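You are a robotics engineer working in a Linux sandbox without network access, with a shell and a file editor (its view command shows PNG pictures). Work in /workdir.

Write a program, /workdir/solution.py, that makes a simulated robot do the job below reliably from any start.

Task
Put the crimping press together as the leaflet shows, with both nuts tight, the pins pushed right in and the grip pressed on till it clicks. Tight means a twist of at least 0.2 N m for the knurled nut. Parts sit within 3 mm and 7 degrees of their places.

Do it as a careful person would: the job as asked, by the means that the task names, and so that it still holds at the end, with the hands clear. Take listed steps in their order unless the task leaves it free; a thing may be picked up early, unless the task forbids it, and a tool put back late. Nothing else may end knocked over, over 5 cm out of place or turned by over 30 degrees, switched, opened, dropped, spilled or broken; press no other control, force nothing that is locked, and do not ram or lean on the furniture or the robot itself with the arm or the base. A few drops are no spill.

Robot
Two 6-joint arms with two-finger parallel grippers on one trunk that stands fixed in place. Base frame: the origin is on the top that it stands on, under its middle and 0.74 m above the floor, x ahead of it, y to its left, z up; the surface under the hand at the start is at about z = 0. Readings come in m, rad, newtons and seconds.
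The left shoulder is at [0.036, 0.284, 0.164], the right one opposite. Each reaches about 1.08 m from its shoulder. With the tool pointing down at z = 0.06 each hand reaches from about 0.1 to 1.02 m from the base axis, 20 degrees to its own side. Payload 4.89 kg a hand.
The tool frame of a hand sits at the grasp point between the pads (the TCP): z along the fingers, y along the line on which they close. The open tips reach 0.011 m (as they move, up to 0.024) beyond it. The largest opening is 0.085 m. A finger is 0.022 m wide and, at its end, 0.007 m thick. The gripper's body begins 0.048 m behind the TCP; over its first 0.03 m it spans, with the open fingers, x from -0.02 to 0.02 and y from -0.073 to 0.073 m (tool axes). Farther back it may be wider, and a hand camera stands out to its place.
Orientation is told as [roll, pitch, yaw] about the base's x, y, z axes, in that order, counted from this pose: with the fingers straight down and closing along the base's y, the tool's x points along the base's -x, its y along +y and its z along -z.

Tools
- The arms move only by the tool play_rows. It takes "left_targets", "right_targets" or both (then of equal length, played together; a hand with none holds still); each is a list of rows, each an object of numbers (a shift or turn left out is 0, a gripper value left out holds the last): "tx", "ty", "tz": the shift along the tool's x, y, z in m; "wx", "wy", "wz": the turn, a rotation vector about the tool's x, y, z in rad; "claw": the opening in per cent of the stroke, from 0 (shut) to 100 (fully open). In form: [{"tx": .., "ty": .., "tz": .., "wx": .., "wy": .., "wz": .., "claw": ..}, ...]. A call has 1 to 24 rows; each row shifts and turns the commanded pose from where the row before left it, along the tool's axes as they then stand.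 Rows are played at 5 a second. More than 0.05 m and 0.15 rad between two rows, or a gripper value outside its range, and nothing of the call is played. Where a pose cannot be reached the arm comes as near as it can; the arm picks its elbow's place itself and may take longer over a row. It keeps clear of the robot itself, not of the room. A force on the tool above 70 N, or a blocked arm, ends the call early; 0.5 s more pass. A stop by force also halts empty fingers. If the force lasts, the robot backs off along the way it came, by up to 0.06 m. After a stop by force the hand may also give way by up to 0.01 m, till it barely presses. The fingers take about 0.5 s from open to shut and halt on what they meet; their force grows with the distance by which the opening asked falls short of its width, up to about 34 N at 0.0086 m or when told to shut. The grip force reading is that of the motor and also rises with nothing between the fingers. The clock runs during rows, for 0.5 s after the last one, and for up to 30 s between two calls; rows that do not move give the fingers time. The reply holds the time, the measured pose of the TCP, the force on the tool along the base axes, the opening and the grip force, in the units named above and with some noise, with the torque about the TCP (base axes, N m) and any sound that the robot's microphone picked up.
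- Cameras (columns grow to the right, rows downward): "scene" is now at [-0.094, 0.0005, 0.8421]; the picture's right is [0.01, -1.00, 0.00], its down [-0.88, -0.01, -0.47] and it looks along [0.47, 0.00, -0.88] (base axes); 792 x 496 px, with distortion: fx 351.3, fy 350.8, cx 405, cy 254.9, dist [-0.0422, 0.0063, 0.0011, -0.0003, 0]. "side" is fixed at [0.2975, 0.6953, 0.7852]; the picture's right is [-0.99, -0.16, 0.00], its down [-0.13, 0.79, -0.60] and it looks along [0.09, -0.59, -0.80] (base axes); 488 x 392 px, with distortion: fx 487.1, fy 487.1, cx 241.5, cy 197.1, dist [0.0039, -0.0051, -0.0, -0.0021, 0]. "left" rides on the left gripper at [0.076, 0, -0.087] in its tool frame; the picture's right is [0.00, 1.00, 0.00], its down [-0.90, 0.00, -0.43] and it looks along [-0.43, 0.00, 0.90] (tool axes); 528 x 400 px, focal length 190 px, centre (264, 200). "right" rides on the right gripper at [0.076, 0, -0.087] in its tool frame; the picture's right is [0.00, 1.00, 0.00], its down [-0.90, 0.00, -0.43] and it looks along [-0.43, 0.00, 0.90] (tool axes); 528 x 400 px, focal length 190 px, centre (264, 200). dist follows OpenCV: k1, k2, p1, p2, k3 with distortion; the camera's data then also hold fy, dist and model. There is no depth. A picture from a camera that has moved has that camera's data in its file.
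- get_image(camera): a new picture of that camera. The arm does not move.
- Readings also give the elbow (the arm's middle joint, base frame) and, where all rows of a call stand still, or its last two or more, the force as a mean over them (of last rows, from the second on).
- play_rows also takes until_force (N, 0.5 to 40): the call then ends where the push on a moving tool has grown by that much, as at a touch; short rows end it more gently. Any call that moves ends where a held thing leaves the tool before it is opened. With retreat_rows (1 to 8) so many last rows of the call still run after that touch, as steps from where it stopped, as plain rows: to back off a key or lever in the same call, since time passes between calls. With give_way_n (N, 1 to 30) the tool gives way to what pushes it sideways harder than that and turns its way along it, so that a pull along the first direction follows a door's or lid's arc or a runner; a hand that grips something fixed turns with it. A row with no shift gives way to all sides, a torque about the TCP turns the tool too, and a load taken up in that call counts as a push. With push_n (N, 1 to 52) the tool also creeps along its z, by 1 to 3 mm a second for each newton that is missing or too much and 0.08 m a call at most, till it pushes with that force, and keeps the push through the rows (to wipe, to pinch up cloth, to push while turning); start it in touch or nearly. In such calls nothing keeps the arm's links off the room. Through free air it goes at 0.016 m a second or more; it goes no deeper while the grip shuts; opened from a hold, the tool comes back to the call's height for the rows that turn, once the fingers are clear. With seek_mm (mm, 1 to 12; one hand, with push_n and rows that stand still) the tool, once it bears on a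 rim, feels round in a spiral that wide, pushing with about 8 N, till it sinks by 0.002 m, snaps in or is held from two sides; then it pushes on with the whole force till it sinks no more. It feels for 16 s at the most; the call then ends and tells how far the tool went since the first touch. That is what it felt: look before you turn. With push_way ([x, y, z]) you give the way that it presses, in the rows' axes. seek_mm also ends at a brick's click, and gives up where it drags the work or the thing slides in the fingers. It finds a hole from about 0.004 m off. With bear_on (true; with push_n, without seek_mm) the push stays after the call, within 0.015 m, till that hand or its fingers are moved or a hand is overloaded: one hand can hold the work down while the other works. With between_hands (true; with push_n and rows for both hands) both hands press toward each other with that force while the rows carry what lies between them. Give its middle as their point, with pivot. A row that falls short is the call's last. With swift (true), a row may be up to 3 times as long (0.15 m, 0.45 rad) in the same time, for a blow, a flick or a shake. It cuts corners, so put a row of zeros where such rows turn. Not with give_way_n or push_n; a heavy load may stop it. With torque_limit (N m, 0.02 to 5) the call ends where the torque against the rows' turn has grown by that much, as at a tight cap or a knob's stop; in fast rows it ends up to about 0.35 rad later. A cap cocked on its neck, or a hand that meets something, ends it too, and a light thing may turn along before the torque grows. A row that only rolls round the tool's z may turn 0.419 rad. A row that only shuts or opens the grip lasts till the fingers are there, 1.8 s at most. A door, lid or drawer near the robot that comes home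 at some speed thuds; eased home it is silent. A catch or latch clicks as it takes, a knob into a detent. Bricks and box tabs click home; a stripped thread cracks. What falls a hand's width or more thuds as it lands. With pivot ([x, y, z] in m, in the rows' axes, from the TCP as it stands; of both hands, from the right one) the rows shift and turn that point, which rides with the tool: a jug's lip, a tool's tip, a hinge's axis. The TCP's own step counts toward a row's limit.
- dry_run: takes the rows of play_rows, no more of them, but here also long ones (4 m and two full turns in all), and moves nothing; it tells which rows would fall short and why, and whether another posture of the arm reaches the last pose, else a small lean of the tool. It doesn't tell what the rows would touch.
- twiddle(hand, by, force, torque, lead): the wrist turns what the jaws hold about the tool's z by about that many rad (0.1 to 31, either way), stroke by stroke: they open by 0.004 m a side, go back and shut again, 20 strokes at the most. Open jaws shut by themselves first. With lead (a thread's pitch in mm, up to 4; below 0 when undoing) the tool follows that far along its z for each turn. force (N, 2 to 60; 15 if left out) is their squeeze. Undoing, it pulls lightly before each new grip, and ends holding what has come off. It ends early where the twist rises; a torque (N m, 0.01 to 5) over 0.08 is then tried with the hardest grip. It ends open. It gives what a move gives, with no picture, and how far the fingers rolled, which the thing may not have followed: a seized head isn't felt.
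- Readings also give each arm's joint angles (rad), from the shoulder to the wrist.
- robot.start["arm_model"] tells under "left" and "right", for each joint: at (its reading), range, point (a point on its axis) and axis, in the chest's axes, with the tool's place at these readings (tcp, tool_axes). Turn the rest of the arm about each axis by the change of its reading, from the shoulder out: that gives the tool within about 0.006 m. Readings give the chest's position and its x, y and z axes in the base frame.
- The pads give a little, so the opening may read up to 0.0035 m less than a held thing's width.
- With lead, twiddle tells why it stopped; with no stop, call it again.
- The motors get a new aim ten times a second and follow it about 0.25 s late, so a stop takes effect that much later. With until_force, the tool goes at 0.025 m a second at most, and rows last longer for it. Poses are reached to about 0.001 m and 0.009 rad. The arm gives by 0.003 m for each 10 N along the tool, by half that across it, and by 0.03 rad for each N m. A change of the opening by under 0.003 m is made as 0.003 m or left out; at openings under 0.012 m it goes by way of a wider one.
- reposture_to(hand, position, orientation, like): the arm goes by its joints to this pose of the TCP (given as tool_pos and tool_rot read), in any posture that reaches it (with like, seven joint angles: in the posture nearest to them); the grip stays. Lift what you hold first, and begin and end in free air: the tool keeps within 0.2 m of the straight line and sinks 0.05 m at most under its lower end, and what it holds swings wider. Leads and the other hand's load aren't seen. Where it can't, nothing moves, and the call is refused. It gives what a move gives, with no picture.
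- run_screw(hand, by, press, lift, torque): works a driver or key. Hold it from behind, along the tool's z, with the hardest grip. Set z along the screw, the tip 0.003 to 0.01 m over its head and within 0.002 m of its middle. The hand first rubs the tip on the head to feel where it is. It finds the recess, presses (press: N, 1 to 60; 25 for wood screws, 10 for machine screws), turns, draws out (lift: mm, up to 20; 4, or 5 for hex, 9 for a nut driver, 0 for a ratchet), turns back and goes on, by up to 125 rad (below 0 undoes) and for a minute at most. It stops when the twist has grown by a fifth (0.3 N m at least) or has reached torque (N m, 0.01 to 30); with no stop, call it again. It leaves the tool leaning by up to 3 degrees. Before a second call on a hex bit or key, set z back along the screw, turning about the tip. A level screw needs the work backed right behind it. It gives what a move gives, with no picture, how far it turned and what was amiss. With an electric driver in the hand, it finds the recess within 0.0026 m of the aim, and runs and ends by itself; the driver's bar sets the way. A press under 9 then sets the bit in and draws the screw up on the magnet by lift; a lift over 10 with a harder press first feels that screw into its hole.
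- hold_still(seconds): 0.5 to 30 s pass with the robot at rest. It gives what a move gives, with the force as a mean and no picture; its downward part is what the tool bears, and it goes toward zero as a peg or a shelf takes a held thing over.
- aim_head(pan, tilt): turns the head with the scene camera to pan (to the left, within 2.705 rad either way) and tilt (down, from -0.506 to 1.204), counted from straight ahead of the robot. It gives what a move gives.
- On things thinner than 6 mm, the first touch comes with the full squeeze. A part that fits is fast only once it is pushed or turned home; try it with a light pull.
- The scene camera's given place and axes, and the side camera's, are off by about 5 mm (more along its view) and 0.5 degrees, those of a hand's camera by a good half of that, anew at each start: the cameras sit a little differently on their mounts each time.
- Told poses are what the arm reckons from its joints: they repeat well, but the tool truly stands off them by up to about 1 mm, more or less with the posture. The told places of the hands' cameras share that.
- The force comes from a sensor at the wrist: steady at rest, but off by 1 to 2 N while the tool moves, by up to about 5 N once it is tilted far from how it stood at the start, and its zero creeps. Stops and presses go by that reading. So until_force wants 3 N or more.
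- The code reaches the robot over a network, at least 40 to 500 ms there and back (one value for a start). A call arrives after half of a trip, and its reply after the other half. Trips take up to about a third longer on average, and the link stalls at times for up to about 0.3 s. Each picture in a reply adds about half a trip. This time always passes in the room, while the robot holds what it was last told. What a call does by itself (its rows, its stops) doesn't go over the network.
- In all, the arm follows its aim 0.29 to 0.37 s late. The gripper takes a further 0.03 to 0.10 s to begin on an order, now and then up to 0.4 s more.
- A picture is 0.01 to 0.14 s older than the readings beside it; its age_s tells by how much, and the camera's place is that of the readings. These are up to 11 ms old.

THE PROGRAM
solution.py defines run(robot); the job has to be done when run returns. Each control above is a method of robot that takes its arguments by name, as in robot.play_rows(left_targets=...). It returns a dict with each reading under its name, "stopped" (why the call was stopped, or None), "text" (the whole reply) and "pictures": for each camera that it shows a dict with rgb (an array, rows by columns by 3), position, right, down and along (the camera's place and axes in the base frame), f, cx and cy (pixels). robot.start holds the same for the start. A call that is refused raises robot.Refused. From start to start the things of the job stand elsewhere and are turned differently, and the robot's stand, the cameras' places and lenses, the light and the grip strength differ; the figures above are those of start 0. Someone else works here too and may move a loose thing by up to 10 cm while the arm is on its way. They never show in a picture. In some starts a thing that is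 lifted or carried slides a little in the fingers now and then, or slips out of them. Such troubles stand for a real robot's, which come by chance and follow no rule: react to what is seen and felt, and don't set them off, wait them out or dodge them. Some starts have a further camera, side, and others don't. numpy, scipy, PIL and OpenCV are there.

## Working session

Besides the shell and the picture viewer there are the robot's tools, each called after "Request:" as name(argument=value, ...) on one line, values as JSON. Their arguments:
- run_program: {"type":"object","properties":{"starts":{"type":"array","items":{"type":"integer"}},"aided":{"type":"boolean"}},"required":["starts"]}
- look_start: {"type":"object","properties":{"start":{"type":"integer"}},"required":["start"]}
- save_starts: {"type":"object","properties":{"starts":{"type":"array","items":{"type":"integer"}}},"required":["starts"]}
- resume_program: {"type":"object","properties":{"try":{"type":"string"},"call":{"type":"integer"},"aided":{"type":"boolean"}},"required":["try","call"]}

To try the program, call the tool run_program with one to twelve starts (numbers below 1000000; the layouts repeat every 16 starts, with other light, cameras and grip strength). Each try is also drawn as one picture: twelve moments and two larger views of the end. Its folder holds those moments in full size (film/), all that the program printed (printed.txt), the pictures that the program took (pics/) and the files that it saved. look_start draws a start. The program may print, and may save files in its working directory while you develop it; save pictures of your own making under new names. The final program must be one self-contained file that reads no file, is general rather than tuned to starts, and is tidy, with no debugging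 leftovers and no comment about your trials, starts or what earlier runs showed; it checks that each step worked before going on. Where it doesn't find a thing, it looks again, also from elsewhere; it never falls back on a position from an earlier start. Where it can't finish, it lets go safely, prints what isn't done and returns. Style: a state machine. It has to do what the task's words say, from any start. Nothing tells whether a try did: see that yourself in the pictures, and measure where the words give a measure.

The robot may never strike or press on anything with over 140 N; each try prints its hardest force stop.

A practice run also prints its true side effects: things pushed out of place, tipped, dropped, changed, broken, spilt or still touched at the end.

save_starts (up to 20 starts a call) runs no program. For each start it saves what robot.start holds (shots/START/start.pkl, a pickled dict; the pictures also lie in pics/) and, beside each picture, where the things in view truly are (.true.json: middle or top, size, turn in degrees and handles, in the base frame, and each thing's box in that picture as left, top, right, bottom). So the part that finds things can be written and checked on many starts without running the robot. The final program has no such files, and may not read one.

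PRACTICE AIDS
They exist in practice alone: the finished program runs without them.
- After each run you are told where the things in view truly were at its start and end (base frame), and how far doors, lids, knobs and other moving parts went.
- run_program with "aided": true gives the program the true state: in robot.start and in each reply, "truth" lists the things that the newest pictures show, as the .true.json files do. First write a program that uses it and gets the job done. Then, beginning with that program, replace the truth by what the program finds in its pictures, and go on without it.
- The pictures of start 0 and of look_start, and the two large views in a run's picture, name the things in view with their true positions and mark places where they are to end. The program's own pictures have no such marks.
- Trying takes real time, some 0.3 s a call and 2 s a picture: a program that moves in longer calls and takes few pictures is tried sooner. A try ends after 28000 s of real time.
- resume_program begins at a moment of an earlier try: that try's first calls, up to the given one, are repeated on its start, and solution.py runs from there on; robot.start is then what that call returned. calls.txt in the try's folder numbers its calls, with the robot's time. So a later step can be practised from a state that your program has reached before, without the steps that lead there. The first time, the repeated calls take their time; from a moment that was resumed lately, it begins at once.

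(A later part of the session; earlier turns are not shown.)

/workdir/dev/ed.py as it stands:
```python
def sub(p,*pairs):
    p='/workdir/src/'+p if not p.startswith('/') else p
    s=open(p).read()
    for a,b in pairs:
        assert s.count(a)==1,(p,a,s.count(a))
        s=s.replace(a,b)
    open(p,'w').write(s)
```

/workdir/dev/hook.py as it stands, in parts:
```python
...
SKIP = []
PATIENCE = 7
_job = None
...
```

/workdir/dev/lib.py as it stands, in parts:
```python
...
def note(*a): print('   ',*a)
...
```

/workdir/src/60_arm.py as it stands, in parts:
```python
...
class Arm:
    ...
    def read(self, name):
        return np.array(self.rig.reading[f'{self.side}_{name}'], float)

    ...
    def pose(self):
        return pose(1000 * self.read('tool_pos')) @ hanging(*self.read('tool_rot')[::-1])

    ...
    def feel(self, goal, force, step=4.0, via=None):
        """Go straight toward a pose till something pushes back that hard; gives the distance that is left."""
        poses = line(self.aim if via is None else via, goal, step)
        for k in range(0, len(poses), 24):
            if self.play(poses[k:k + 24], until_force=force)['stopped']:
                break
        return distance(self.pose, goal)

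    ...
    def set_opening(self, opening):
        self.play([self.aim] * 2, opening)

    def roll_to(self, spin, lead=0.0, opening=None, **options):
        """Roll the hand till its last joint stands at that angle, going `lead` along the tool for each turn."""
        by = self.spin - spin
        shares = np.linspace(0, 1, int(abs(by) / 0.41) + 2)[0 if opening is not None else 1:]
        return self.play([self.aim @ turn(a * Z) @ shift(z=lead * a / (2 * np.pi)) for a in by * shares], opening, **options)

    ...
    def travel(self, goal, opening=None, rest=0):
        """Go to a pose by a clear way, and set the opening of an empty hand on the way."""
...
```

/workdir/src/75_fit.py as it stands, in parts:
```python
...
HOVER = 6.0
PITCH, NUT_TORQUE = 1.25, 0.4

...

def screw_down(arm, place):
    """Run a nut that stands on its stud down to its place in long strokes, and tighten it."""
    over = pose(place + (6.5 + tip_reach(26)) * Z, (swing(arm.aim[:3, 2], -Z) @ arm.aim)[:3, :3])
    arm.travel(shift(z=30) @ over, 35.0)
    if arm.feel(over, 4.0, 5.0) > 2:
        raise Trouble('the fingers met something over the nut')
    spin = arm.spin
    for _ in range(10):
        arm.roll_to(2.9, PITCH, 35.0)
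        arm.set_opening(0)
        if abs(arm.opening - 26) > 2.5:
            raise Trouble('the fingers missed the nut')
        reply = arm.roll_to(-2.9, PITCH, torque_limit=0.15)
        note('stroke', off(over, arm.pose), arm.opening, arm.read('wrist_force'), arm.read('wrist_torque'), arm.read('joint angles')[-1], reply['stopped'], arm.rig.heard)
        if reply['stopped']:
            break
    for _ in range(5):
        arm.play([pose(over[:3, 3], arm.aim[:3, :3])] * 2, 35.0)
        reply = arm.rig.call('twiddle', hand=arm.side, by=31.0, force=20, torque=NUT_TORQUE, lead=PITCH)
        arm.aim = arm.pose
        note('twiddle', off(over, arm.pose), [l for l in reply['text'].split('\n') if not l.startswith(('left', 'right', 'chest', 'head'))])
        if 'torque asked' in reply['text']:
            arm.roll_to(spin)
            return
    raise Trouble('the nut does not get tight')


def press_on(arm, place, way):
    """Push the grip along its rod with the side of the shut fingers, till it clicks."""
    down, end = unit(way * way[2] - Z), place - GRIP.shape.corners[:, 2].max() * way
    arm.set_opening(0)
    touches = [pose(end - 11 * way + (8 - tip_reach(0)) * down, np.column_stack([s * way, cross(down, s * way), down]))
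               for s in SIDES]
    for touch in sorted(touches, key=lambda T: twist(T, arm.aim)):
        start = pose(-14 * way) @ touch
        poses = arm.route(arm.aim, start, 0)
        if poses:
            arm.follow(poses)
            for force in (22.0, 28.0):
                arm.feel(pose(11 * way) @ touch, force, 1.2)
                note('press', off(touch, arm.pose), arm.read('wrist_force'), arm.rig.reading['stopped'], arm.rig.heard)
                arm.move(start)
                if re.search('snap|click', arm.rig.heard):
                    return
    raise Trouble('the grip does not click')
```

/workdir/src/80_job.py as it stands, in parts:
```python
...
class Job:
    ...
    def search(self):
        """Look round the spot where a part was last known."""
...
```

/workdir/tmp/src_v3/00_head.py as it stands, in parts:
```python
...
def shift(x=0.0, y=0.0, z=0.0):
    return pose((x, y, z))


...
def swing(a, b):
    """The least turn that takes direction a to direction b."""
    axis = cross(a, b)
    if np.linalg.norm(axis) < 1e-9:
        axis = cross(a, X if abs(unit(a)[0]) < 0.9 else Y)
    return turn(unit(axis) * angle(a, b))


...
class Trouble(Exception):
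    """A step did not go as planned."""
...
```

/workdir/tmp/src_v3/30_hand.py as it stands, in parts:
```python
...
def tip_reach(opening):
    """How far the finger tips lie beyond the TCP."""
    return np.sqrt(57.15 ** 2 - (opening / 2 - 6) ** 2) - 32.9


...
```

```bash
cd /workdir && cp -r src tmp/src_v4 && python3 - <<'EOF'
exec(open('dev/ed.py').read())
s=open('src/75_fit.py').read()
a=s.index('def screw_down'); b=s.index('def press_on')
new='''def turn_nut(arm, by, step, torque):
    """Take the nut anew and turn it on; tells whether the twist rose to that torque."""
    arm.roll_to(2.9, PITCH, 35.0)
    arm.set_opening(0)
    if abs(arm.opening - 26) > 2.5:
        raise Trouble('the fingers missed the nut')
    stopped = arm.roll_to(2.9 - by, PITCH, step=step, torque_limit=torque)['stopped']
    note('turn', by, torque, round(2.9 - arm.spin, 2), arm.read('wrist_force'), arm.read('wrist_torque'), arm.read('grasp_force'), bool(stopped), arm.rig.heard)
    return 'torque' in (stopped or '')


def screw_down(arm, place):
    """Run a nut that stands on its stud down in long strokes, then tighten it slowly, well past the twist that is asked."""
    over = pose(place + (6.5 + tip_reach(26)) * Z, (swing(arm.aim[:3, 2], -Z) @ arm.aim)[:3, :3])
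    arm.travel(shift(z=30) @ over, 35.0)
    if arm.feel(over, 4.0, 5.0) > 2:
        raise Trouble('the fingers met something over the nut')
    spin = arm.spin
    is_tight = any(turn_nut(arm, 5.8, 0.41, 0.75 * TIGHT) and turn_nut(arm, 1.1, 0.05, TIGHT) for _ in range(12))
    for _ in range(4):
        if not is_tight or turn_nut(arm, 1.1, 0.05, 1.8 * TIGHT):
            break
    arm.set_opening(35.0)
    arm.roll_to(spin)
    if not is_tight:
        raise Trouble('the nut does not get tight')


'''
open('src/75_fit.py','w').write(s[:a]+new+s[b:])
sub('75_fit.py',('PITCH, NUT_TORQUE = 1.25, 0.4','PITCH, TIGHT = 1.25, 0.2'))
sub('60_arm.py',('def roll_to(self, spin, lead=0.0, opening=None, **options):','def roll_to(self, spin, lead=0.0, opening=None, step=0.41, **options):'),('int(abs(by) / 0.41) + 2','int(abs(by) / step) + 2'))
EOF
for s in 0 1 6 7 9 13; do echo "== $s"; grep -nE "^[a-zA-Z]|survey|search|seek|REST|gone|new " runs/018_start$s/printed.txt | grep -v " is in$" | cut -c1-200; done
```

```text
== 0
1:  [30 46s] survey [320.26  35.07  -0.32] lacks []
131:  [195 366s] == crimping punch REST left cost 11.9 hold 7.0 lean 10->8 short 0 [537. 283.   8.]
135:  [213 406s] search [307.46 275.12  13.75] lacks []
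207:SECURE: the right hand did not get through: it is off its way
258:the press is assembled
259:clock 916.5 real 2079 cpu 93
== 1
1:  [30 52s] survey [319.99 -64.96  -0.27] lacks []
130:INSERT: the ram plate stopped 3.8 mm short of its place
136:the ram plate has slid in the fingers
162:the thrust cap is not where it was
163:  [232 470s] search [ 213.1  -417.18   23.67] lacks []
224:SECURE: the right hand did not get through: it is off its way
252:  [456 961s] seek stopped in row 2 (right hand): it sank and bears again, or is held from two sides; the commanded pose is now the measured one left -1.13 <[ 0.23  0.51 -0.64] [45 41 11]>
276:the press is assembled
277:clock 1016.9 real 2360 cpu 92
== 6
1:  [30 51s] survey [320.3  -65.04  -0.05] lacks []
30:the spring seat is not where it was
31:  [77 167s] search [202.05  88.44  14.33] lacks []
80:PICK: the return spring slipped from the fingers
81:  [149 323s] search [325.04  95.04  59.84] lacks []
98:the guide bush is not where it was
99:  [177 382s] search [385.67 120.56  18.91] lacks []
204:  [371 764s] == knurled nut REST right cost 11.2 hold 0.6 lean 21->55 short 0 [ 195. -249.   13.]
208:  [388 802s] gone pivot pin [ 350.25 -240.5    24.67] 0.38 [ 346.46 -240.17   27.1 ]
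209:  [388 802s] search [ 293.85 -332.87   13.57] lacks []
238:the cam lever has slid in the fingers
277:the press is assembled
278:clock 1069.4 real 2322 cpu 104
== 7
1:  [30 52s] survey [320.04 -64.96  -0.28] lacks []
102:the guide bush is not where it was
103:  [166 351s] search [ 402.28 -154.64   19.1 ] lacks []
115:  [184 402s] seek stopped in row 2 (right hand): it sank and bears again, or is held from two sides; the commanded pose is now the measured one left -0.85 <[ 0.18 -0.95 -0.  ] [-13  -1   8]>
259:the press is assembled
260:clock 986.3 real 2222 cpu 82
== 9
1:  [30 55s] survey [320.17 -14.85  -0.41] lacks []
81:  [136 312s] seek stopped in row 2 (left hand): it sank and bears again, or is held from two sides; the commanded pose is now the measured one left 11.82 <[2.4  1.19 0.42] [15  3 -1]>
87:the guide bush is not where it was
88:  [148 338s] search [403.58  99.49  18.37] lacks []
139:PICK: the crimping punch slipped from the fingers
140:  [221 494s] search [282.68 123.46  69.53] lacks []
186:the knurled nut has slid in the fingers
202:  [365 802s] == knurled nut REST right cost 9.9 hold 0.6 lean 21->55 short 4 [ 197. -236.   13.]
206:  [382 840s] gone pivot pin [ 350.4  -190.69   24.4 ] 0.33 [ 346.05 -190.3    26.97]
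207:  [382 840s] search [ 334.43 -344.85   13.29] lacks []
211:ALIGN: the knurled nut slipped from the fingers
212:  [399 883s] search [ 335.13 -131.91  169.98] lacks []
281:the press is assembled
282:clock 1161.5 real 2461 cpu 97
== 13
1:  [30 48s] survey [319.65 -64.66  -0.09] lacks []
30:the spring seat is not where it was
31:  [75 157s] search [203.96 127.79  14.29] lacks []
34:the spring seat is not where it was
35:  [87 188s] search [203.96 127.79  14.29] lacks []
266:the press is assembled
267:clock 940.7 real 2082 cpu 92
```

```bash
cd /workdir && p(){ echo "--- $1 $2"; sed -n "$2p" runs/018_start$1/printed.txt | cut -c1-230; }; p 0 200,214; p 1 120,168; p 13 28,40; p 6 96,103; p 7 100,118; p 9 76,92
```

```text
--- 0 200,214
  [366 701s] advance 20.0 left 20.18 <[ 0.46  0.38 -0.  ] [-3  3 -3]> [-0.9 -0.2 -1.4] [ 0.02 -0.16  0.01]
  [367 703s] advance 13.0 left 12.78 <[-0.14 -0.32  0.  ] [-2  5  6]> [-0.5 -0.4 -1.1] [ 0.07 -0.09  0.02]
  [368 705s] advance 2.1 left 8.08 <[ 0.26 -0.32 -0.  ] [-3  5  4]> [-0.4 -0.3 -0.8] [ 0.07 -0.07  0.03]
  [371 708s] frame 0.35 [-0.05  0.93 -0.02] [-0.48 -0.03  0.94]
  [371 708s] check [39.98  0.23 -0.49] [124.87   0.66   6.56]
  [394 775s] stroke 6 <[-0.11 -0.05 -0.46] [  5  -2 -38]> 25.2 [-0.6  0.5 -1.7] [ 0.01 -0.13 -0.27] -0.642 33.1 
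  [408 792s] on [0.05, 0.18, 0.29, 0.28, 0.31, 0.2, 0.19, 0.19, 0.12, 0.05, 0.07, 0.23]
SECURE: the right hand did not get through: it is off its way
  [414 799s] frame 0.34 [0.16 0.61 0.09] [ 0.75  0.01 -1.6 ]
  [414 799s] check [106.43   0.63  -0.55] [106.43   0.63  -0.55]
the knurled nut is in
  [414 799s] == cam lever  right cost 3.8 hold 0.0 lean 0->0 short 0.0 [ 436. -197.   45.]
  [416 803s] refit 1 75 0.25 [ 1.01  0.58 -0.12] 0.1 True
  [419 808s] grip 8.8 9 <[-0.38  0.28  0.23] [ 2 -3  0]> [-1.1 -0.7 -0.1] 33.5
  [422 814s] TRUE held [ 0.22  0.7  -1.15] tilt 71 19.6
--- 1 120,168
  [179 362s] in hand 703 905 0.99 1.27 drift 3.5 <[ 0.04  0.14 -3.66] [ 1 -1 -1]>
  [181 365s] advance 70.0 left 69.87 <[0.14 0.15 0.03] [-1 -7  3]> [-0.6 -0.8 -2.3] [ 0.17 -0.09 -0.01]
  [182 367s] advance 63.0 left 63.07 <[ 0.04 -0.16  0.01] [-1  3  1]> [-0.4 -0.2 -2.1] [ 0.07 -0.07 -0.02]
  [183 369s] advance 39.0 left 39.17 <[0.34 0.22 0.06] [-1  3  1]> [-0.5 -0.8 -3.4] [ 0.18 -0.06  0.  ]
  [184 371s] advance 32.0 left 32.47 <[ 0.64 -0.09  0.12] [-1  3  1]> [-0.8 -1.2 -3.1] [ 0.22 -0.11 -0.03]
  [185 372s] advance 19 left 18.87 <[0.35 0.   0.07] [-2 -1  1]> [-0.8 -1.7 -2.3] [ 0.08 -0.13 -0.02]
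  [186 374s] advance 12 left 12.37 <[ 0.25 -0.    0.05] [0 1 1]> [-0.4 -1.3 -2.7] [ 0.15 -0.1  -0.02]
  [187 375s] advance 4.0 left 4.47 <[0.05 0.09 0.01] [0 1 1]> [-0.7 -0.4 -1.7] [ 0.06 -0.13 -0.01]
  [188 377s] advance -5.4 left 3.97 <[0.15 0.19 0.03] [1 1 3]> [-0.9 -1.5 -2.7] [ 0.09 -0.17 -0.02]
  [189 378s] advance -6.359999999999999 left 3.77 <[0.15 0.09 0.03] [1 1 3]> [-1.  -1.  -2.2] [ 0.1  -0.17 -0.03]
INSERT: the ram plate stopped 3.8 mm short of its place
  [192 384s] TRUE held [0.12 0.51 3.29] tilt 0 0.2
  [192 384s] frame 0.55 [-0.16  0.23 -0.11] [-0.   -0.28 -0.58]
  [192 384s] in hand 713 907 1.0 1.26 drift 3.1 <[-0.1   0.88 -3.38] [ 4 -2 -2]>
  [194 398s] frame 0.35 [ 0.49 -0.18 -0.22] [ 0.1   0.57 -0.25]
  [194 398s] witness 819 1148 0.84 1.17 <[-0.38  0.93 -3.44] [ 4 14 -3]>
the ram plate has slid in the fingers
  [197 406s] advance 70.0 left 70.53 <[-0.17  0.62 -0.02] [-2  5 -3]> [-0.5 -1.1 -3.1] [ 0.2  -0.09 -0.02]
  [198 408s] advance 63.0 left 62.83 <[-0.06 -0.39 -0.02] [-2 -4 -4]> [-1.  -0.4 -2.4] [ 0.08 -0.17 -0.02]
  [199 410s] advance 39.0 left 38.83 <[ 0.14 -0.51  0.02] [-2 -4 -4]> [-1.1 -1.1 -1.9] [ 0.19 -0.17 -0.03]
  [200 411s] advance 32.0 left 32.13 <[ 0.33 -0.71  0.05] [-2 -4 -4]> [-0.7 -0.8 -2.6] [ 0.16 -0.1  -0.02]
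  [201 413s] advance 19 left 18.53 <[-0.35 -0.22 -0.07] [-2 -4 -4]> [-1.4 -0.7 -2.4] [ 0.15 -0.2  -0.04]
  [202 414s] advance 12 left 11.93 <[-0.16 -0.23 -0.03] [-2 -4 -4]> [-0.3 -0.6 -2.4] [ 0.13 -0.07 -0.03]
  [203 416s] advance 4.0 left 3.63 <[ 0.14 -0.44  0.02] [-2 -4 -4]> [-1.  -0.6 -2.6] [ 0.14 -0.16 -0.03]
  [204 418s] advance -5.4 left 0.23 <[ 0.04 -0.44  0.  ] [ 0  0 -2]> [-1.4 -0.7 -2. ] [ 0.13 -0.21 -0.04]
  [207 421s] frame 0.47 [ 0.31  0.06 -0.01] [ 0.01 -0.06 -0.2 ]
  [207 421s] check [693.14   1.11  -0.04] [693.72   1.11  -0.28]
the ram plate is in
  [207 421s] == crimping punch  left cost 2.5 hold 0.0 lean 0->0 short 2 [428. 176.  34.]
  [209 426s] refit 1 61 0.31 [-0.02 -0.2   0.02] 0.0 True
  [212 431s] grip 18.2 18 <[-0.01  0.21  0.49] [ 3 -1  1]> [ 0.  -0.2  0.6] 32.3
  [215 438s] TRUE held [ 0.02 -0.62 -0.39] tilt 0 0.3
  [215 438s] frame 0.42 [-0.3   0.16 -0.19] [-0.16 -0.02  0.25]
  [215 438s] in hand 80 85 0.32 0.35 drift 0.5 <[ 1.14 -0.23 -3.42] [-6 25  3]>
  [217 441s] advance 43 left 43.07 <[-0.72  0.17  0.  ] [-1 -2 -5]> [-0.1 -0.8 -0.4] [ 0.13 -0.02  0.01]
  [218 442s] advance 36 left 35.77 <[ 0.69 -0.22 -0.  ] [ 8 -2  4]> [-0.4 -0.7 -0.2] [ 0.14 -0.05  0.02]
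  [219 445s] advance 2 left 1.57 <[ 0.51 -0.11 -0.  ] [ 8 -2  4]> [-0.5 -0.4 -0.3] [ 0.08 -0.06  0.03]
  [222 448s] frame 0.4 [-0.09  0.01 -0.04] [ 0.01 -0.02 -0.01]
  [222 448s] check [56.77  0.32  0.21] [43.42  0.29 -1.44]
the crimping punch is in
  [222 448s] == thrust cap  right cost 6.6 hold 0.6 lean 20->20 short 0.0 [ 213. -417.   24.]
  [226 458s] refit 1 42 0.28 [-0.43 -0.04  0.04] 0.1 True
the thrust cap is not where it was
  [232 470s] search [ 213.1  -417.18   23.67] lacks []
  [232 470s] == thrust cap  right cost 6.6 hold 0.6 lean 20->20 short 0.0 [ 213. -417.   24.]
  [236 481s] refit 2 159 0.44 [-0.39 -0.14 -0.12] 0.0 True
  [239 487s] grip 11.6 12 <[-0.01  0.04 -0.28] [-1  1 -2]> [-0.6  0.6  1.1] 32.6
  [242 496s] TRUE held [-0.25  0.4  -1.  ] tilt 0 0.2
  [242 496s] frame 0.38 [-0.07 -0.31 -0.02] [-0.38 -0.01  1.43]
--- 13 28,40
  [66 138s] == spring seat  left cost 5.0 hold 0.6 lean 0->0 short 52.0 [204. 128.  14.]
  [68 143s] refit 1 33 0.17 [-0.94  0.29  0.05] 0.0 True
the spring seat is not where it was
  [75 157s] search [203.96 127.79  14.29] lacks []
  [75 157s] == spring seat  left cost 5.0 hold 0.6 lean 0->0 short 52.0 [204. 128.  14.]
  [80 173s] refit 2 41 0.12 [ 0.66  2.8  -1.95] 15.4 False
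the spring seat is not where it was
  [87 188s] search [203.96 127.79  14.29] lacks []
  [87 188s] == spring seat  left cost 6.5 hold 0.6 lean 9->30 short 4.0 [204. 128.  12.]
  [91 197s] refit 2 196 0.59 [-0.13 -0.05 -0.21] 1.0 True
  [94 202s] grip 23.5 24 <[-0.15  0.5   0.12] [3 2 6]> [-1.   0.7  0.6] 23.7
  [97 209s] TRUE held [-0.36 -0.14 -1.21] tilt 2 0.1
  [97 209s] frame 0.45 [-0.02  0.   -0.  ] [-0.03  0.01  0.34]
--- 6 96,103
  [168 361s] == guide bush  left cost 2.2 hold 0.0 lean 0->0 short 0.0 [386. 121.  19.]
  [170 366s] refit 1 92 0.3 [ 0.01 -0.74 -0.21] 0.0 True
the guide bush is not where it was
  [177 382s] search [385.67 120.56  18.91] lacks []
  [177 382s] == guide bush  left cost 2.2 hold 0.0 lean 0->0 short 0.0 [386. 121.  19.]
  [181 392s] refit 2 207 0.34 [-0.37  0.11  0.24] 0.1 True
  [184 398s] grip 18.4 19.0 <[ 0.21 -0.27 -0.41] [-7  2 -2]> [ 0.9 -1.1  1.1] 23.6
  [187 404s] TRUE held [-0.18  0.36  0.75] tilt 1 0.1
--- 7 100,118
  [156 326s] == guide bush  right cost 2.2 hold 0.0 lean 0->0 short 0.0 [ 402. -155.   19.]
  [159 334s] refit 1 95 0.3 [ 0.41 -0.43 -0.17] 0.0 True
the guide bush is not where it was
  [166 351s] search [ 402.28 -154.64   19.1 ] lacks []
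  [166 351s] == guide bush  right cost 2.2 hold 0.0 lean 0->0 short 0.0 [ 402. -155.   19.]
  [171 367s] refit 2 226 0.36 [ 0.39 -0.06  0.07] 0.2 True
  [174 373s] grip 18.9 19.0 <[ 0.31  0.24 -0.08] [ 0 -2 -2]> [0.2 0.  0.9] 25.9
  [177 379s] TRUE held [-0.59  0.16  0.77] tilt 0 0.2
  [177 379s] frame 0.29 [0.52 0.15 0.37] [-0.94 -0.04  1.29]
  [177 379s] in hand 152 159 0.45 0.48 drift 0.4 <[ 1.96  0.09 -2.58] [ 4 -3  0]>
  [179 382s] advance 74.0 left 73.85 <[ 0.18 -0.61 -0.  ] [ 2 -1  5]> [0.5 0.  0.5] [0.01 0.09 0.01]
  [180 384s] advance 67.0 left 66.95 <[-0.13  0.3   0.  ] [ 2  0 -4]> [0.5 0.7 0.4] [-0.09  0.07 -0.01]
  [181 386s] advance 43.0 left 43.45 <[-0.44  0.32  0.  ] [-6 -1 -2]> [0.2 0.1 0.7] [-0.02  0.04 -0.01]
  [182 388s] advance 36.0 left 38.05 <[-0.04  0.23  0.  ] [-5 -1 -2]> [-0.8 -0.8  1.6] [ 0.05 -0.06 -0.01]
  [183 390s] advance 36.0 left 37.95 <[-0.2  0.2  0. ] [-1 -1 -4]> [-0.3 -0.4  1.2] [ 0.01 -0.05  0.  ]
  [184 402s] seek stopped in row 2 (right hand): it sank and bears again, or is held from two sides; the commanded pose is now the measured one left -0.85 <[ 0.18 -0.95 -0.  ] [-13  -1   8]>
  [185 404s] advance -6.249815142015494 left -0.85 <[-0.3  0.3  0. ] [-5  1 -1]> [-0.2  0.2  1.2] [ 0.   -0.03  0.01]
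  [188 407s] frame 0.27 [ 0.61 -0.09  0.3 ] [-1.35 -0.06  2.65]
  [188 407s] check [62.59  0.25 -0.45] [61.46  0.25 -1.26]
--- 9 76,92
  [131 297s] advance 114.0 left 114.12 <[-0.45  0.09 -0.08] [-1 -1 -2]> [-0.3  0.9 -0.3] [-0.1  -0.04  0.02]
  [132 299s] advance 107.0 left 106.62 <[0.24 0.19 0.04] [-1 -1 -2]> [-0.4  0.5 -0.3] [-0.06 -0.04 -0.01]
  [133 301s] advance 83.0 left 83.12 <[ 0.35 -0.51  0.06] [-1 -1 -2]> [-0.1  0.2  0.1] [-0.02  0.    0.  ]
  [134 303s] advance 76.0 left 79.22 <[ 0.25 -0.61  0.04] [-1 -1 -2]> [-0.5  0.2  1.1] [-0.01 -0.06  0.02]
  [135 305s] advance 76.0 left 79.22 <[-0.1   0.   -0.02] [-1 -1 -2]> [-0.7  0.3  1.4] [-0.02 -0.1   0.02]
  [136 312s] seek stopped in row 2 (left hand): it sank and bears again, or is held from two sides; the commanded pose is now the measured one left 11.82 <[2.4  1.19 0.42] [15  3 -1]>
  [139 316s] frame 0.33 [ 0.45 -0.02  0.13] [ 0.3  -0.01 -1.06]
  [139 316s] check [49.62  0.36  0.  ] [49.24  0.36  0.99]
the return spring is in
  [139 316s] == guide bush  left cost 2.4 hold 0.0 lean 0->0 short 0.0 [404.  99.  18.]
  [141 321s] refit 1 91 0.3 [ 0.1  -0.45 -0.16] 0.0 True
the guide bush is not where it was
  [148 338s] search [403.58  99.49  18.37] lacks []
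  [148 338s] == guide bush  left cost 2.4 hold 0.0 lean 0->0 short 0.0 [404.  99.  18.]
  [153 354s] refit 2 198 0.34 [-0.03 -0.14 -0.02] 0.1 True
  [156 360s] grip 18.4 19.0 <[0.08 0.12 0.1 ] [-3 -3 -6]> [-0.2  0.5 -0.5] 28.9
  [159 366s] TRUE held [-0.16  0.12 -0.14] tilt 1 0.4
```

```bash
cd /workdir && cat src/70_watch.py
```

```text
# ---------------------------------------------------------------- watching the work

# Places of the left camera in the press frame, with the tool's yaw and pitch in degrees; the right ones mirror them.
SURVEY = [(170, 300, 290, 0, 0), (20, 330, 290, 0, 10), (-100, 250, 290, 0, 25), (-20, 90, 290, 0, 20),
          (90, 110, 290, 0, 0), (-10, 70, 270, -90, 0), (-90, 0, 220, 0, -10)]
WIDER_SURVEY = [(-110, 140, 240, -40, 30), (-60, 300, 230, 0, 35), (40, 470, 250, 30, 15), (200, 450, 240, 0, 10),
                (230, 290, 230, -20, 15), (110, 200, 230, 0, 0), (130, 110, 260, -90, 10), (-50, 170, 250, -90, 0)]
LOCAL = (1.2, 1.2, 0.01, 1e-4, 1e-4, 0.003)
GRIPPED, SLID = (0.3, 0.1, 0.05, 0.003, 0.003, 0.003), (3, 0.2, 3, 0.02, 0.1, 0.02)


class Watch:
    """Takes pictures and keeps the world in step with them."""

    def __init__(self, rig, planner):
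        self.rig, self.world, self.planner = rig, rig.world, planner

    def look(self, arm):
        picture = arm.look()
        picture.wood = [(BOARD, self.world.frame)]
        return picture

    def look_from(self, arm, poses):
        """A list with the picture from the first of the tool poses to which there is a way; else an empty one."""
        for T in itertools.islice((T for T in poses if arm.hand_gap(T, arm.opening) > 14), 6):
            way = arm.route(arm.aim, T, arm.opening)
            if way:
                with contextlib.suppress(OutOfReach):
                    arm.follow(way, rest=2)
                    return [self.look(arm)]
        return []

    def look_at(self, arm, marks, eyes, ranges=(160, 200, 260), skip=(), near=None):
        """As look_from, for a view of some points from another side than that of the eyes."""
        bodies = self.world.bodies([TABLE, BOARD, *skip]) + arm.other.screen
        return self.look_from(arm, self.planner.views(arm, marks, eyes, arm.aim if near is None else near, ranges, bodies))

    def look_round(self, arm, marks, count, **more):
        """Pictures of some points from several sides; by the other arm where this one finds no view."""
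        pictures = []
        for looker in (arm, arm.other):
            for _ in range(0 if pictures else count):
                looker.other.park()
                pictures += self.look_at(looker, marks, [p.eye for p in pictures], **more)
        arm.other.park()
        return pictures

    def survey(self, round_):
        """Pictures of the whole work area; each round looks from other places."""
        pictures = []
        aside = turn(2.4 * round_ * Z)[:3, 0] * 45 * (round_ > 1)
        for arm, side in zip(self.rig.arms, SIDES):
            arm.other.park()
            for x, y, z, yaw, pitch in WIDER_SURVEY if round_ % 2 else SURVEY:
                eye = self.world.frame @ pose(aside + (x, side * y, z)) @ hanging(side * yaw * DEG, pitch * DEG)
                pictures += self.look_from(arm, [shift(z=up) @ eye @ pose(-CAMERA[:3, 3]) for up in (0, 50, 100)])
        return pictures

    def refit(self, thing, pictures):
        """The best guess of a loose thing's pose, near the one that it had."""
        views = pictures, self.world.bodies([TABLE, BOARD, thing])
        finder = Finder(self.world, pictures)
        guesses = [finder.identify(thing.kind, [(thing.pose, spread)], views, span, 1)
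                   for spread in ([FLAT, FREE] if len(pictures) > 1 else [FLAT]) for span in (0, 8)]
        if any(distance(thing.pose, self.world.frame @ home) < 25 for home in thing.kind.homes):
            guesses.append(finder.at_home(thing.kind, [thing]))
        return max(guesses, key=lambda g: g.evidence * (1 - min(np.linalg.norm(g.centre - thing.centre) / 25, 0.2)))

    def update(self, pictures):
        """Forget the loose things that are no longer where they were, and find those that are lacking."""
        finder = Finder(self.world, pictures)
        for thing in self.world.loose():
            views = [p for p in finder.views_of(thing.centre + 4 * Z, [thing])[0] if np.linalg.norm(p.eye - thing.centre) < 330]
            if views:
                guess = self.refit(thing, views)
                if guess.share < thing.kind.sure / 2 or np.linalg.norm(guess.centre - thing.centre) > 4:
                    note('gone', thing.kind.name, thing.centre, round(guess.share, 2), guess.centre)
                    self.world.things.remove(thing)
        finder.search(KINDS)

    def local_frame(self, picture, focus, others=()):
        """The press frame, set right across the line of sight to a place: free of the errors of the arm."""
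        world = self.world
        frame = Estimate(world.frame, LOCAL, pose(focus) @ swing(Z, focus - picture.eye))
        members = [(BASE, world.frame, BASE)] + [(t.shape, t.pose, t) for t in world.things if t.fitted]
        sightings = [Sighting(picture, shape, frame, world.bodies([TABLE, BOARD, key]) + list(others), offset=inverse(world.frame) @ T)
                     for shape, T, key in members]
        adjust(sightings, [frame], (3, 2, 2))
        note('frame', round(agreement(sightings)[1], 2), apply(frame.pose @ inverse(world.frame), focus) - focus, turn_of(frame.pose @ inverse(world.frame)) * 1000)
        return frame.pose

    def hold_fits(self, arm, pictures, tools):
        """The held part's pose in the tool frame as it was gripped and as it may have slid, each with its evidence.

        The tools are the holding hand's pose as each picture has it.
        """
        kind, pinch = arm.held.kind, shift(z=tip_reach(arm.opening) - 6)
        bodies = self.world.bodies([TABLE, BOARD])

        def sightings(T, spread=None):
            estimate = Estimate(T, spread, pinch)
            return [Sighting(p, kind.shape, estimate, bodies + (arm.screen if k else []), tool)
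                    for k, (p, tool) in enumerate(zip(pictures, tools))]

        def fit(T, spread):
            seen = sightings(T, spread)
            adjust(seen, [seen[0].estimate], (3, 2, 2))
            return Guess(*agreement(seen, kind.colour), kind, seen[0].estimate.pose, False)

        shifts, starts = lattice(1.2, 12, 0, 12), []
        for tilt in np.arange(-30, 31, 3) * DEG:
            T = pinch @ turn(tilt * Y) @ inverse(pinch) @ arm.held_at
            support = sum(s.support(shifts, kind.colour, 2) for s in sightings(T))
            starts.append((support.max(), pose(shifts[support.argmax()]) @ T))
        best = sorted(starts, key=lambda start: start[0])[-2:]
        return fit(arm.held_at, GRIPPED), strongest(fit(T, SLID) for T in [arm.held_at] + [T for _, T in best])

    def measure_hold(self, arm, doubt):
        """Look at the held part and the press, with the other arm too where the part seems to have slid.

        Gives the press frame and the part's pose in the tool frame.
        """
        picture, part = self.look(arm), (arm.held.shape, arm.pose @ arm.held_at)
        centre = apply(part[1], arm.held.shape.middle)
        frame = self.local_frame(picture, centre, [part])
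        firm, slid = self.hold_fits(arm, [picture], [picture.tool])
        corners = arm.held.shape.corners
        drift = np.linalg.norm(picture.pixels(apply(picture.tool @ slid.pose, corners)) - picture.pixels(apply(part[1], corners)), axis=1)
        note('in hand', round(firm.evidence), round(slid.evidence), round(firm.share, 2), round(slid.share, 2), 'drift', round(drift.mean(), 1), off(arm.held_at, slid.pose))
        if not doubt and (drift.mean() < 1.2 or slid.evidence < 1.5 * firm.evidence + 8):
            return frame, firm.pose
        for witness in self.look_at(arm.other, Thing(arm.held.kind, part[1]).marks, [picture.eye], (190, 230, 280)):
            tool = self.local_frame(witness, centre, [part] + arm.screen) @ inverse(frame) @ picture.tool
            firm, slid = self.hold_fits(arm, [picture, witness], [picture.tool, tool])
            note('witness', round(firm.evidence), round(slid.evidence), round(firm.share, 2), round(slid.share, 2), off(arm.held_at, slid.pose))
        arm.other.park()
        if max(firm.share, slid.share) < arm.held.kind.sure:
            raise Trouble(f'the {arm.held.kind.name} does not show in the hand')
        return frame, slid.pose if slid.evidence > firm.evidence + (0.1 if doubt else 0.3) * abs(firm.evidence) else firm.pose

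    def check(self, thing, step, pictures):
        """How far short of its place a part is seen, and how well it shows there."""
        frames = [self.local_frame(picture, thing.centre) for picture in pictures]
        bodies, place = self.world.bodies([TABLE, BOARD, thing]), inverse(self.world.frame) @ thing.pose

        def sightings(back):
            T = pose(-back * step.way) @ place
            estimate = Estimate(T, (0.7, 0.7, 0.7, 0.01, 0.01, 0.01), shift(*T[:3, 3]))
            return [Sighting(p, thing.shape, estimate, bodies, frame) for p, frame in zip(pictures, frames)]

        def fit(back):
            seen = sightings(back)
            adjust(seen, [seen[0].estimate], (3, 2, 2))
            return *agreement(seen, thing.kind.colour), (place - seen[0].estimate.pose)[:3, 3] @ step.way

        backs = np.arange(-3, step.run + 1, 1.0)
        support = sum(s.support(-np.outer(backs, step.way), thing.kind.colour) for s in sightings(0))
        there, elsewhere = fit(0), fit(backs[support.argmax()])
        note('check', np.round(there, 2), np.round(elsewhere, 2))
        _, share, short = elsewhere if elsewhere[0] > 1.25 * there[0] + 5 else there
        return short, share
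```

```bash
cd /workdir && python3 - <<'EOF'
import pickle,re
exec(open('dev/lib.py').read())
d=pickle.load(open('runs/018_start0/dev.pkl','rb'))
for c in d['log']:
    if c[0] in (393,394,395,396,408,409,410,411,412): print(c[0],c[1],c[2],[l for l in c[3].split('\n') if l.startswith(('right_tool','stopped','right_joint'))])
EOF
python3 - <<'EOF'
import glob,re,collections
D=collections.defaultdict(list)
for f in sorted(glob.glob('/workdir/runs/01[4789]_*/printed.txt')):
    L=open(f).read().split('\n')
    for i,l in enumerate(L):
        m=re.search(r'== (\w+(?: \w+)?) ',l)
        if m and i+2<len(L):
            r=re.search(r'refit (\d) (-?\d+) (-?[\d.]+)',L[i+1])
            if r: D[m[1].replace(' REST',''),r[1]].append(r[3]+('!' if 'not where' in L[i+2] else ''))
for k in sorted(D): print(k,' '.join(sorted(D[k])))
EOF
sed -n 1,200p src/20_kit.py | grep -n "sure\|plain\|Kind(" | cut -c1-220
```

```text
393 play_rows {} ['right_tool_pos: [0.321, -0.0405, 0.1705]', 'right_tool_rot: [0.002, 0.003, -2.711]', 'right_joint angles: [0.675, -0.023, 0.0, 2.061, 2.042, 1.574, -2.897]']
394 play_rows {'torque_limit': 0.15} ['right_tool_pos: [0.3207, -0.0403, 0.1697]', 'right_tool_rot: [-0.005, -0.002, 0.033]', 'right_joint angles: [0.675, -0.019, 0.0, 2.059, 2.039, 1.576, 0.642]', 'stopped in row 11 (right hand): the torque grew by the amount asked; the commanded pose is now the measured one']
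395 play_rows {} ['right_tool_pos: [0.3206, -0.0403, 0.1695]', 'right_tool_rot: [0.0, 0.003, 1.716]', 'right_joint angles: [0.675, -0.019, 0.0, 2.059, 2.039, 1.573, -1.04]']
396 play_rows {} ['right_tool_pos: [0.3205, -0.0403, 0.1696]', 'right_tool_rot: [0.0, 0.003, 1.716]', 'right_joint angles: [0.675, -0.019, 0.0, 2.059, 2.039, 1.573, -1.04]']
408 play_rows {} ['right_tool_pos: [0.3206, -0.0403, 0.1694]', 'right_tool_rot: [0.0, 0.004, 0.998]', 'right_joint angles: [0.674, -0.019, 0.0, 2.059, 2.037, 1.571, -0.325]']
409 play_rows {} ['right_tool_pos: [0.3206, -0.0403, 0.1694]', 'right_tool_rot: [0.0, 0.004, 0.998]', 'right_joint angles: [0.674, -0.019, 0.0, 2.059, 2.037, 1.571, -0.325]']
410 play_rows {} ['right_tool_pos: [0.3206, -0.0404, 0.1692]', 'right_tool_rot: [-0.005, -0.002, -0.012]', 'right_joint angles: [0.677, -0.019, 0.0, 2.059, 2.037, 1.576, 0.689]']
411 play_rows {} ['right_tool_pos: [0.3205, -0.0408, 0.2142]', 'right_tool_rot: [-0.005, 0.0, -0.011]', 'right_joint angles: [0.675, -0.066, 0.0, 1.979, 1.909, 1.576, 0.686]']
412 play_rows {} ['right_tool_pos: [0.3206, -0.0408, 0.2141]', 'right_tool_rot: [-0.005, 0.0, 0.026]', 'right_joint angles: [0.675, -0.066, 0.0, 1.979, 1.911, 1.576, 0.649]']
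('anvil die', '1') -0.44! 0.41 0.41 0.42 0.43 0.47 0.5 0.51 0.53 0.54 0.54 0.55 0.55 0.56 0.56 0.57
('anvil die', '2') 0.44 0.45 0.46 0.52 0.52 0.58
('cam lever', '1') 0.2 0.21 0.23 0.23 0.24 0.24 0.25 0.25 0.26 0.32 0.36
('crimping punch', '1') 0.22 0.24 0.26 0.26 0.27 0.29 0.3 0.3 0.31 0.33 0.35
('crimping punch', '2') 0.22 0.26
('die pin', '1') 0.34 0.39 0.4 0.4 0.4 0.41 0.41 0.42 0.43 0.44 0.44 0.44 0.45 0.45 0.49 0.5 0.51
('die pin', '2') 0.36 0.42 0.5
('grip', '1') 0.43 0.45 0.55 0.57 0.74 0.8 0.81 0.82 0.82 0.85
('grip', '2') 0.54 0.58
('guide bush', '1') 0.06! 0.27! 0.3 0.3! 0.3! 0.3! 0.32 0.34 0.35 0.35 0.38 0.39 0.39 0.39 0.4 0.42 0.44 0.44 0.44 0.48 0.49 0.5 0.51 0.54
('guide bush', '2') 0.26 0.34 0.34 0.36 0.36 0.46
('knurled nut', '1') 0.44 0.51 0.51 0.53 0.53 0.54 0.54 0.55 0.61 0.62 0.63 0.64 0.64 0.67 0.68 0.69 0.69 0.72
('knurled nut', '2') 0.38 0.56 0.64 0.68 0.68 0.68 0.69 0.71 0.72 0.73 0.74
('pivot pin', '2') 0.34 0.35 0.36 0.36 0.38 0.39 0.39 0.39 0.4 0.4 0.42 0.43
('press head', '1') 0.69 0.7 0.71 0.73 0.75 0.76 0.76 0.77 0.79 0.79 0.8 0.81 0.82 0.84 0.84 0.91 0.95
('ram plate', '1') 1.0 1.01 1.13 1.13 1.14 1.14 1.14 1.15 1.16 1.18 1.22
('ram plate', '2') 1.05 1.12
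('return spring', '1') 0.45 0.45 0.46 0.47 0.48 0.5 0.52 0.52 0.53 0.53 0.53 0.54 0.55 0.56 0.56 0.57 0.58 0.59 0.6 0.62 0.62 0.64 0.7
('return spring', '2') 0.54 0.63 0.68
('spring seat', '1') 0.13! 0.17! 0.41 0.41 0.44 0.48 0.5 0.5 0.51 0.52 0.52 0.52 0.54 0.54 0.56 0.57 0.59 0.6 0.61 0.61 0.61 0.62 0.62 0.65 0.65 0.67
('spring seat', '2') 0.12! 0.41 0.45 0.45 0.53 0.59
('thrust cap', '1') 0.28! 0.34 0.35 0.4 0.43 0.46 0.49 0.55 0.58
('thrust cap', '2') -0.32! 0.3 0.32 0.44 0.47
44:        self.sure, self.plain = (0.05, 0.15) if colour == 'steel' else (0.12, 0.3)
81:DIE = Kind('anvil die', 'dark', Shape([box((-18, 18), (-18, 18), (0, 5)), box((-18, 18), (-12, 12), (5, 22))]),
83:DIE_PIN = Kind('die pin', 'brass', Shape([rod(4, 0, 14), rod(7, 14, 32)], spacing=1.5), [band(25, 7, (6, 4)), band(29, 7, (4,), 3)],
85:SEAT = Kind('spring seat', 'dark', Shape([rod(12, 0, 12)], bore(7.1, 12, 0), 1.5),
87:SPRING = Kind('return spring', 'red', Shape([rod(10.3, 0.7, 39.3)], bore(7.7, 39.3, 0.7)),
89:BUSH = Kind('guide bush', 'brass', Shape([rod(13, 0, 4), lathe([(9.5, 4), (9.5, 18.5), (8.3, 20)])], bore(7.1, 20, 0), 1.5),
91:RAM = Kind('ram plate', 'red',
96:PUNCH = Kind('crimping punch', 'steel',
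99:CAP = Kind('thrust cap', 'dark', Shape([rod(12.8, 0, 12), rod(6, 12, 31)], [(0 * Z, -Z, 9.3)], 1.5),
101:HEAD = Kind('press head', 'green', head_shape(),
106:NUT = Kind('knurled nut', 'brass', Shape([rod(8, 0, 4), rod(12.8, 4, 15)], bore(4.1, 15, 0), 1.5),
108:LEVER = Kind('cam lever', 'steel',
115:PIVOT_PIN = Kind('pivot pin', 'brass', Shape([lathe([(1.8, 0), (3.3, 1.3), (4, 3.5), (4, 36)]), rod(9, 36, 52)], spacing=1.5),
118:GRIP = Kind('grip', 'dark', Shape([rod(8.8, 0, 21), ball(12.7, 29.5)], [(0 * Z, -Z, 4.7)], 1.5),
```

```bash
cd /workdir && python3 - <<'EOF'
exec(open('dev/ed.py').read())
sub('75_fit.py',("""    arm.set_opening(0)
    if abs(arm.opening - 26) > 2.5:""","""    arm.set_opening(0)
    arm.aim = arm.pose
    if abs(arm.opening - 26) > 2.5:"""),("""    arm.set_opening(35.0)
    arm.roll_to(spin)
""","""    arm.set_opening(35.0)
    arm.aim = arm.pose
    arm.roll_to(spin)
"""))
sub('20_kit.py',("else (0.12, 0.3)","else (0.12, 0.25)"))
EOF
sed -i 's/^PATIENCE = 7/PATIENCE = 9/' dev/hook.py
python3 dev/mk.py
```

```text
2251 lines
```

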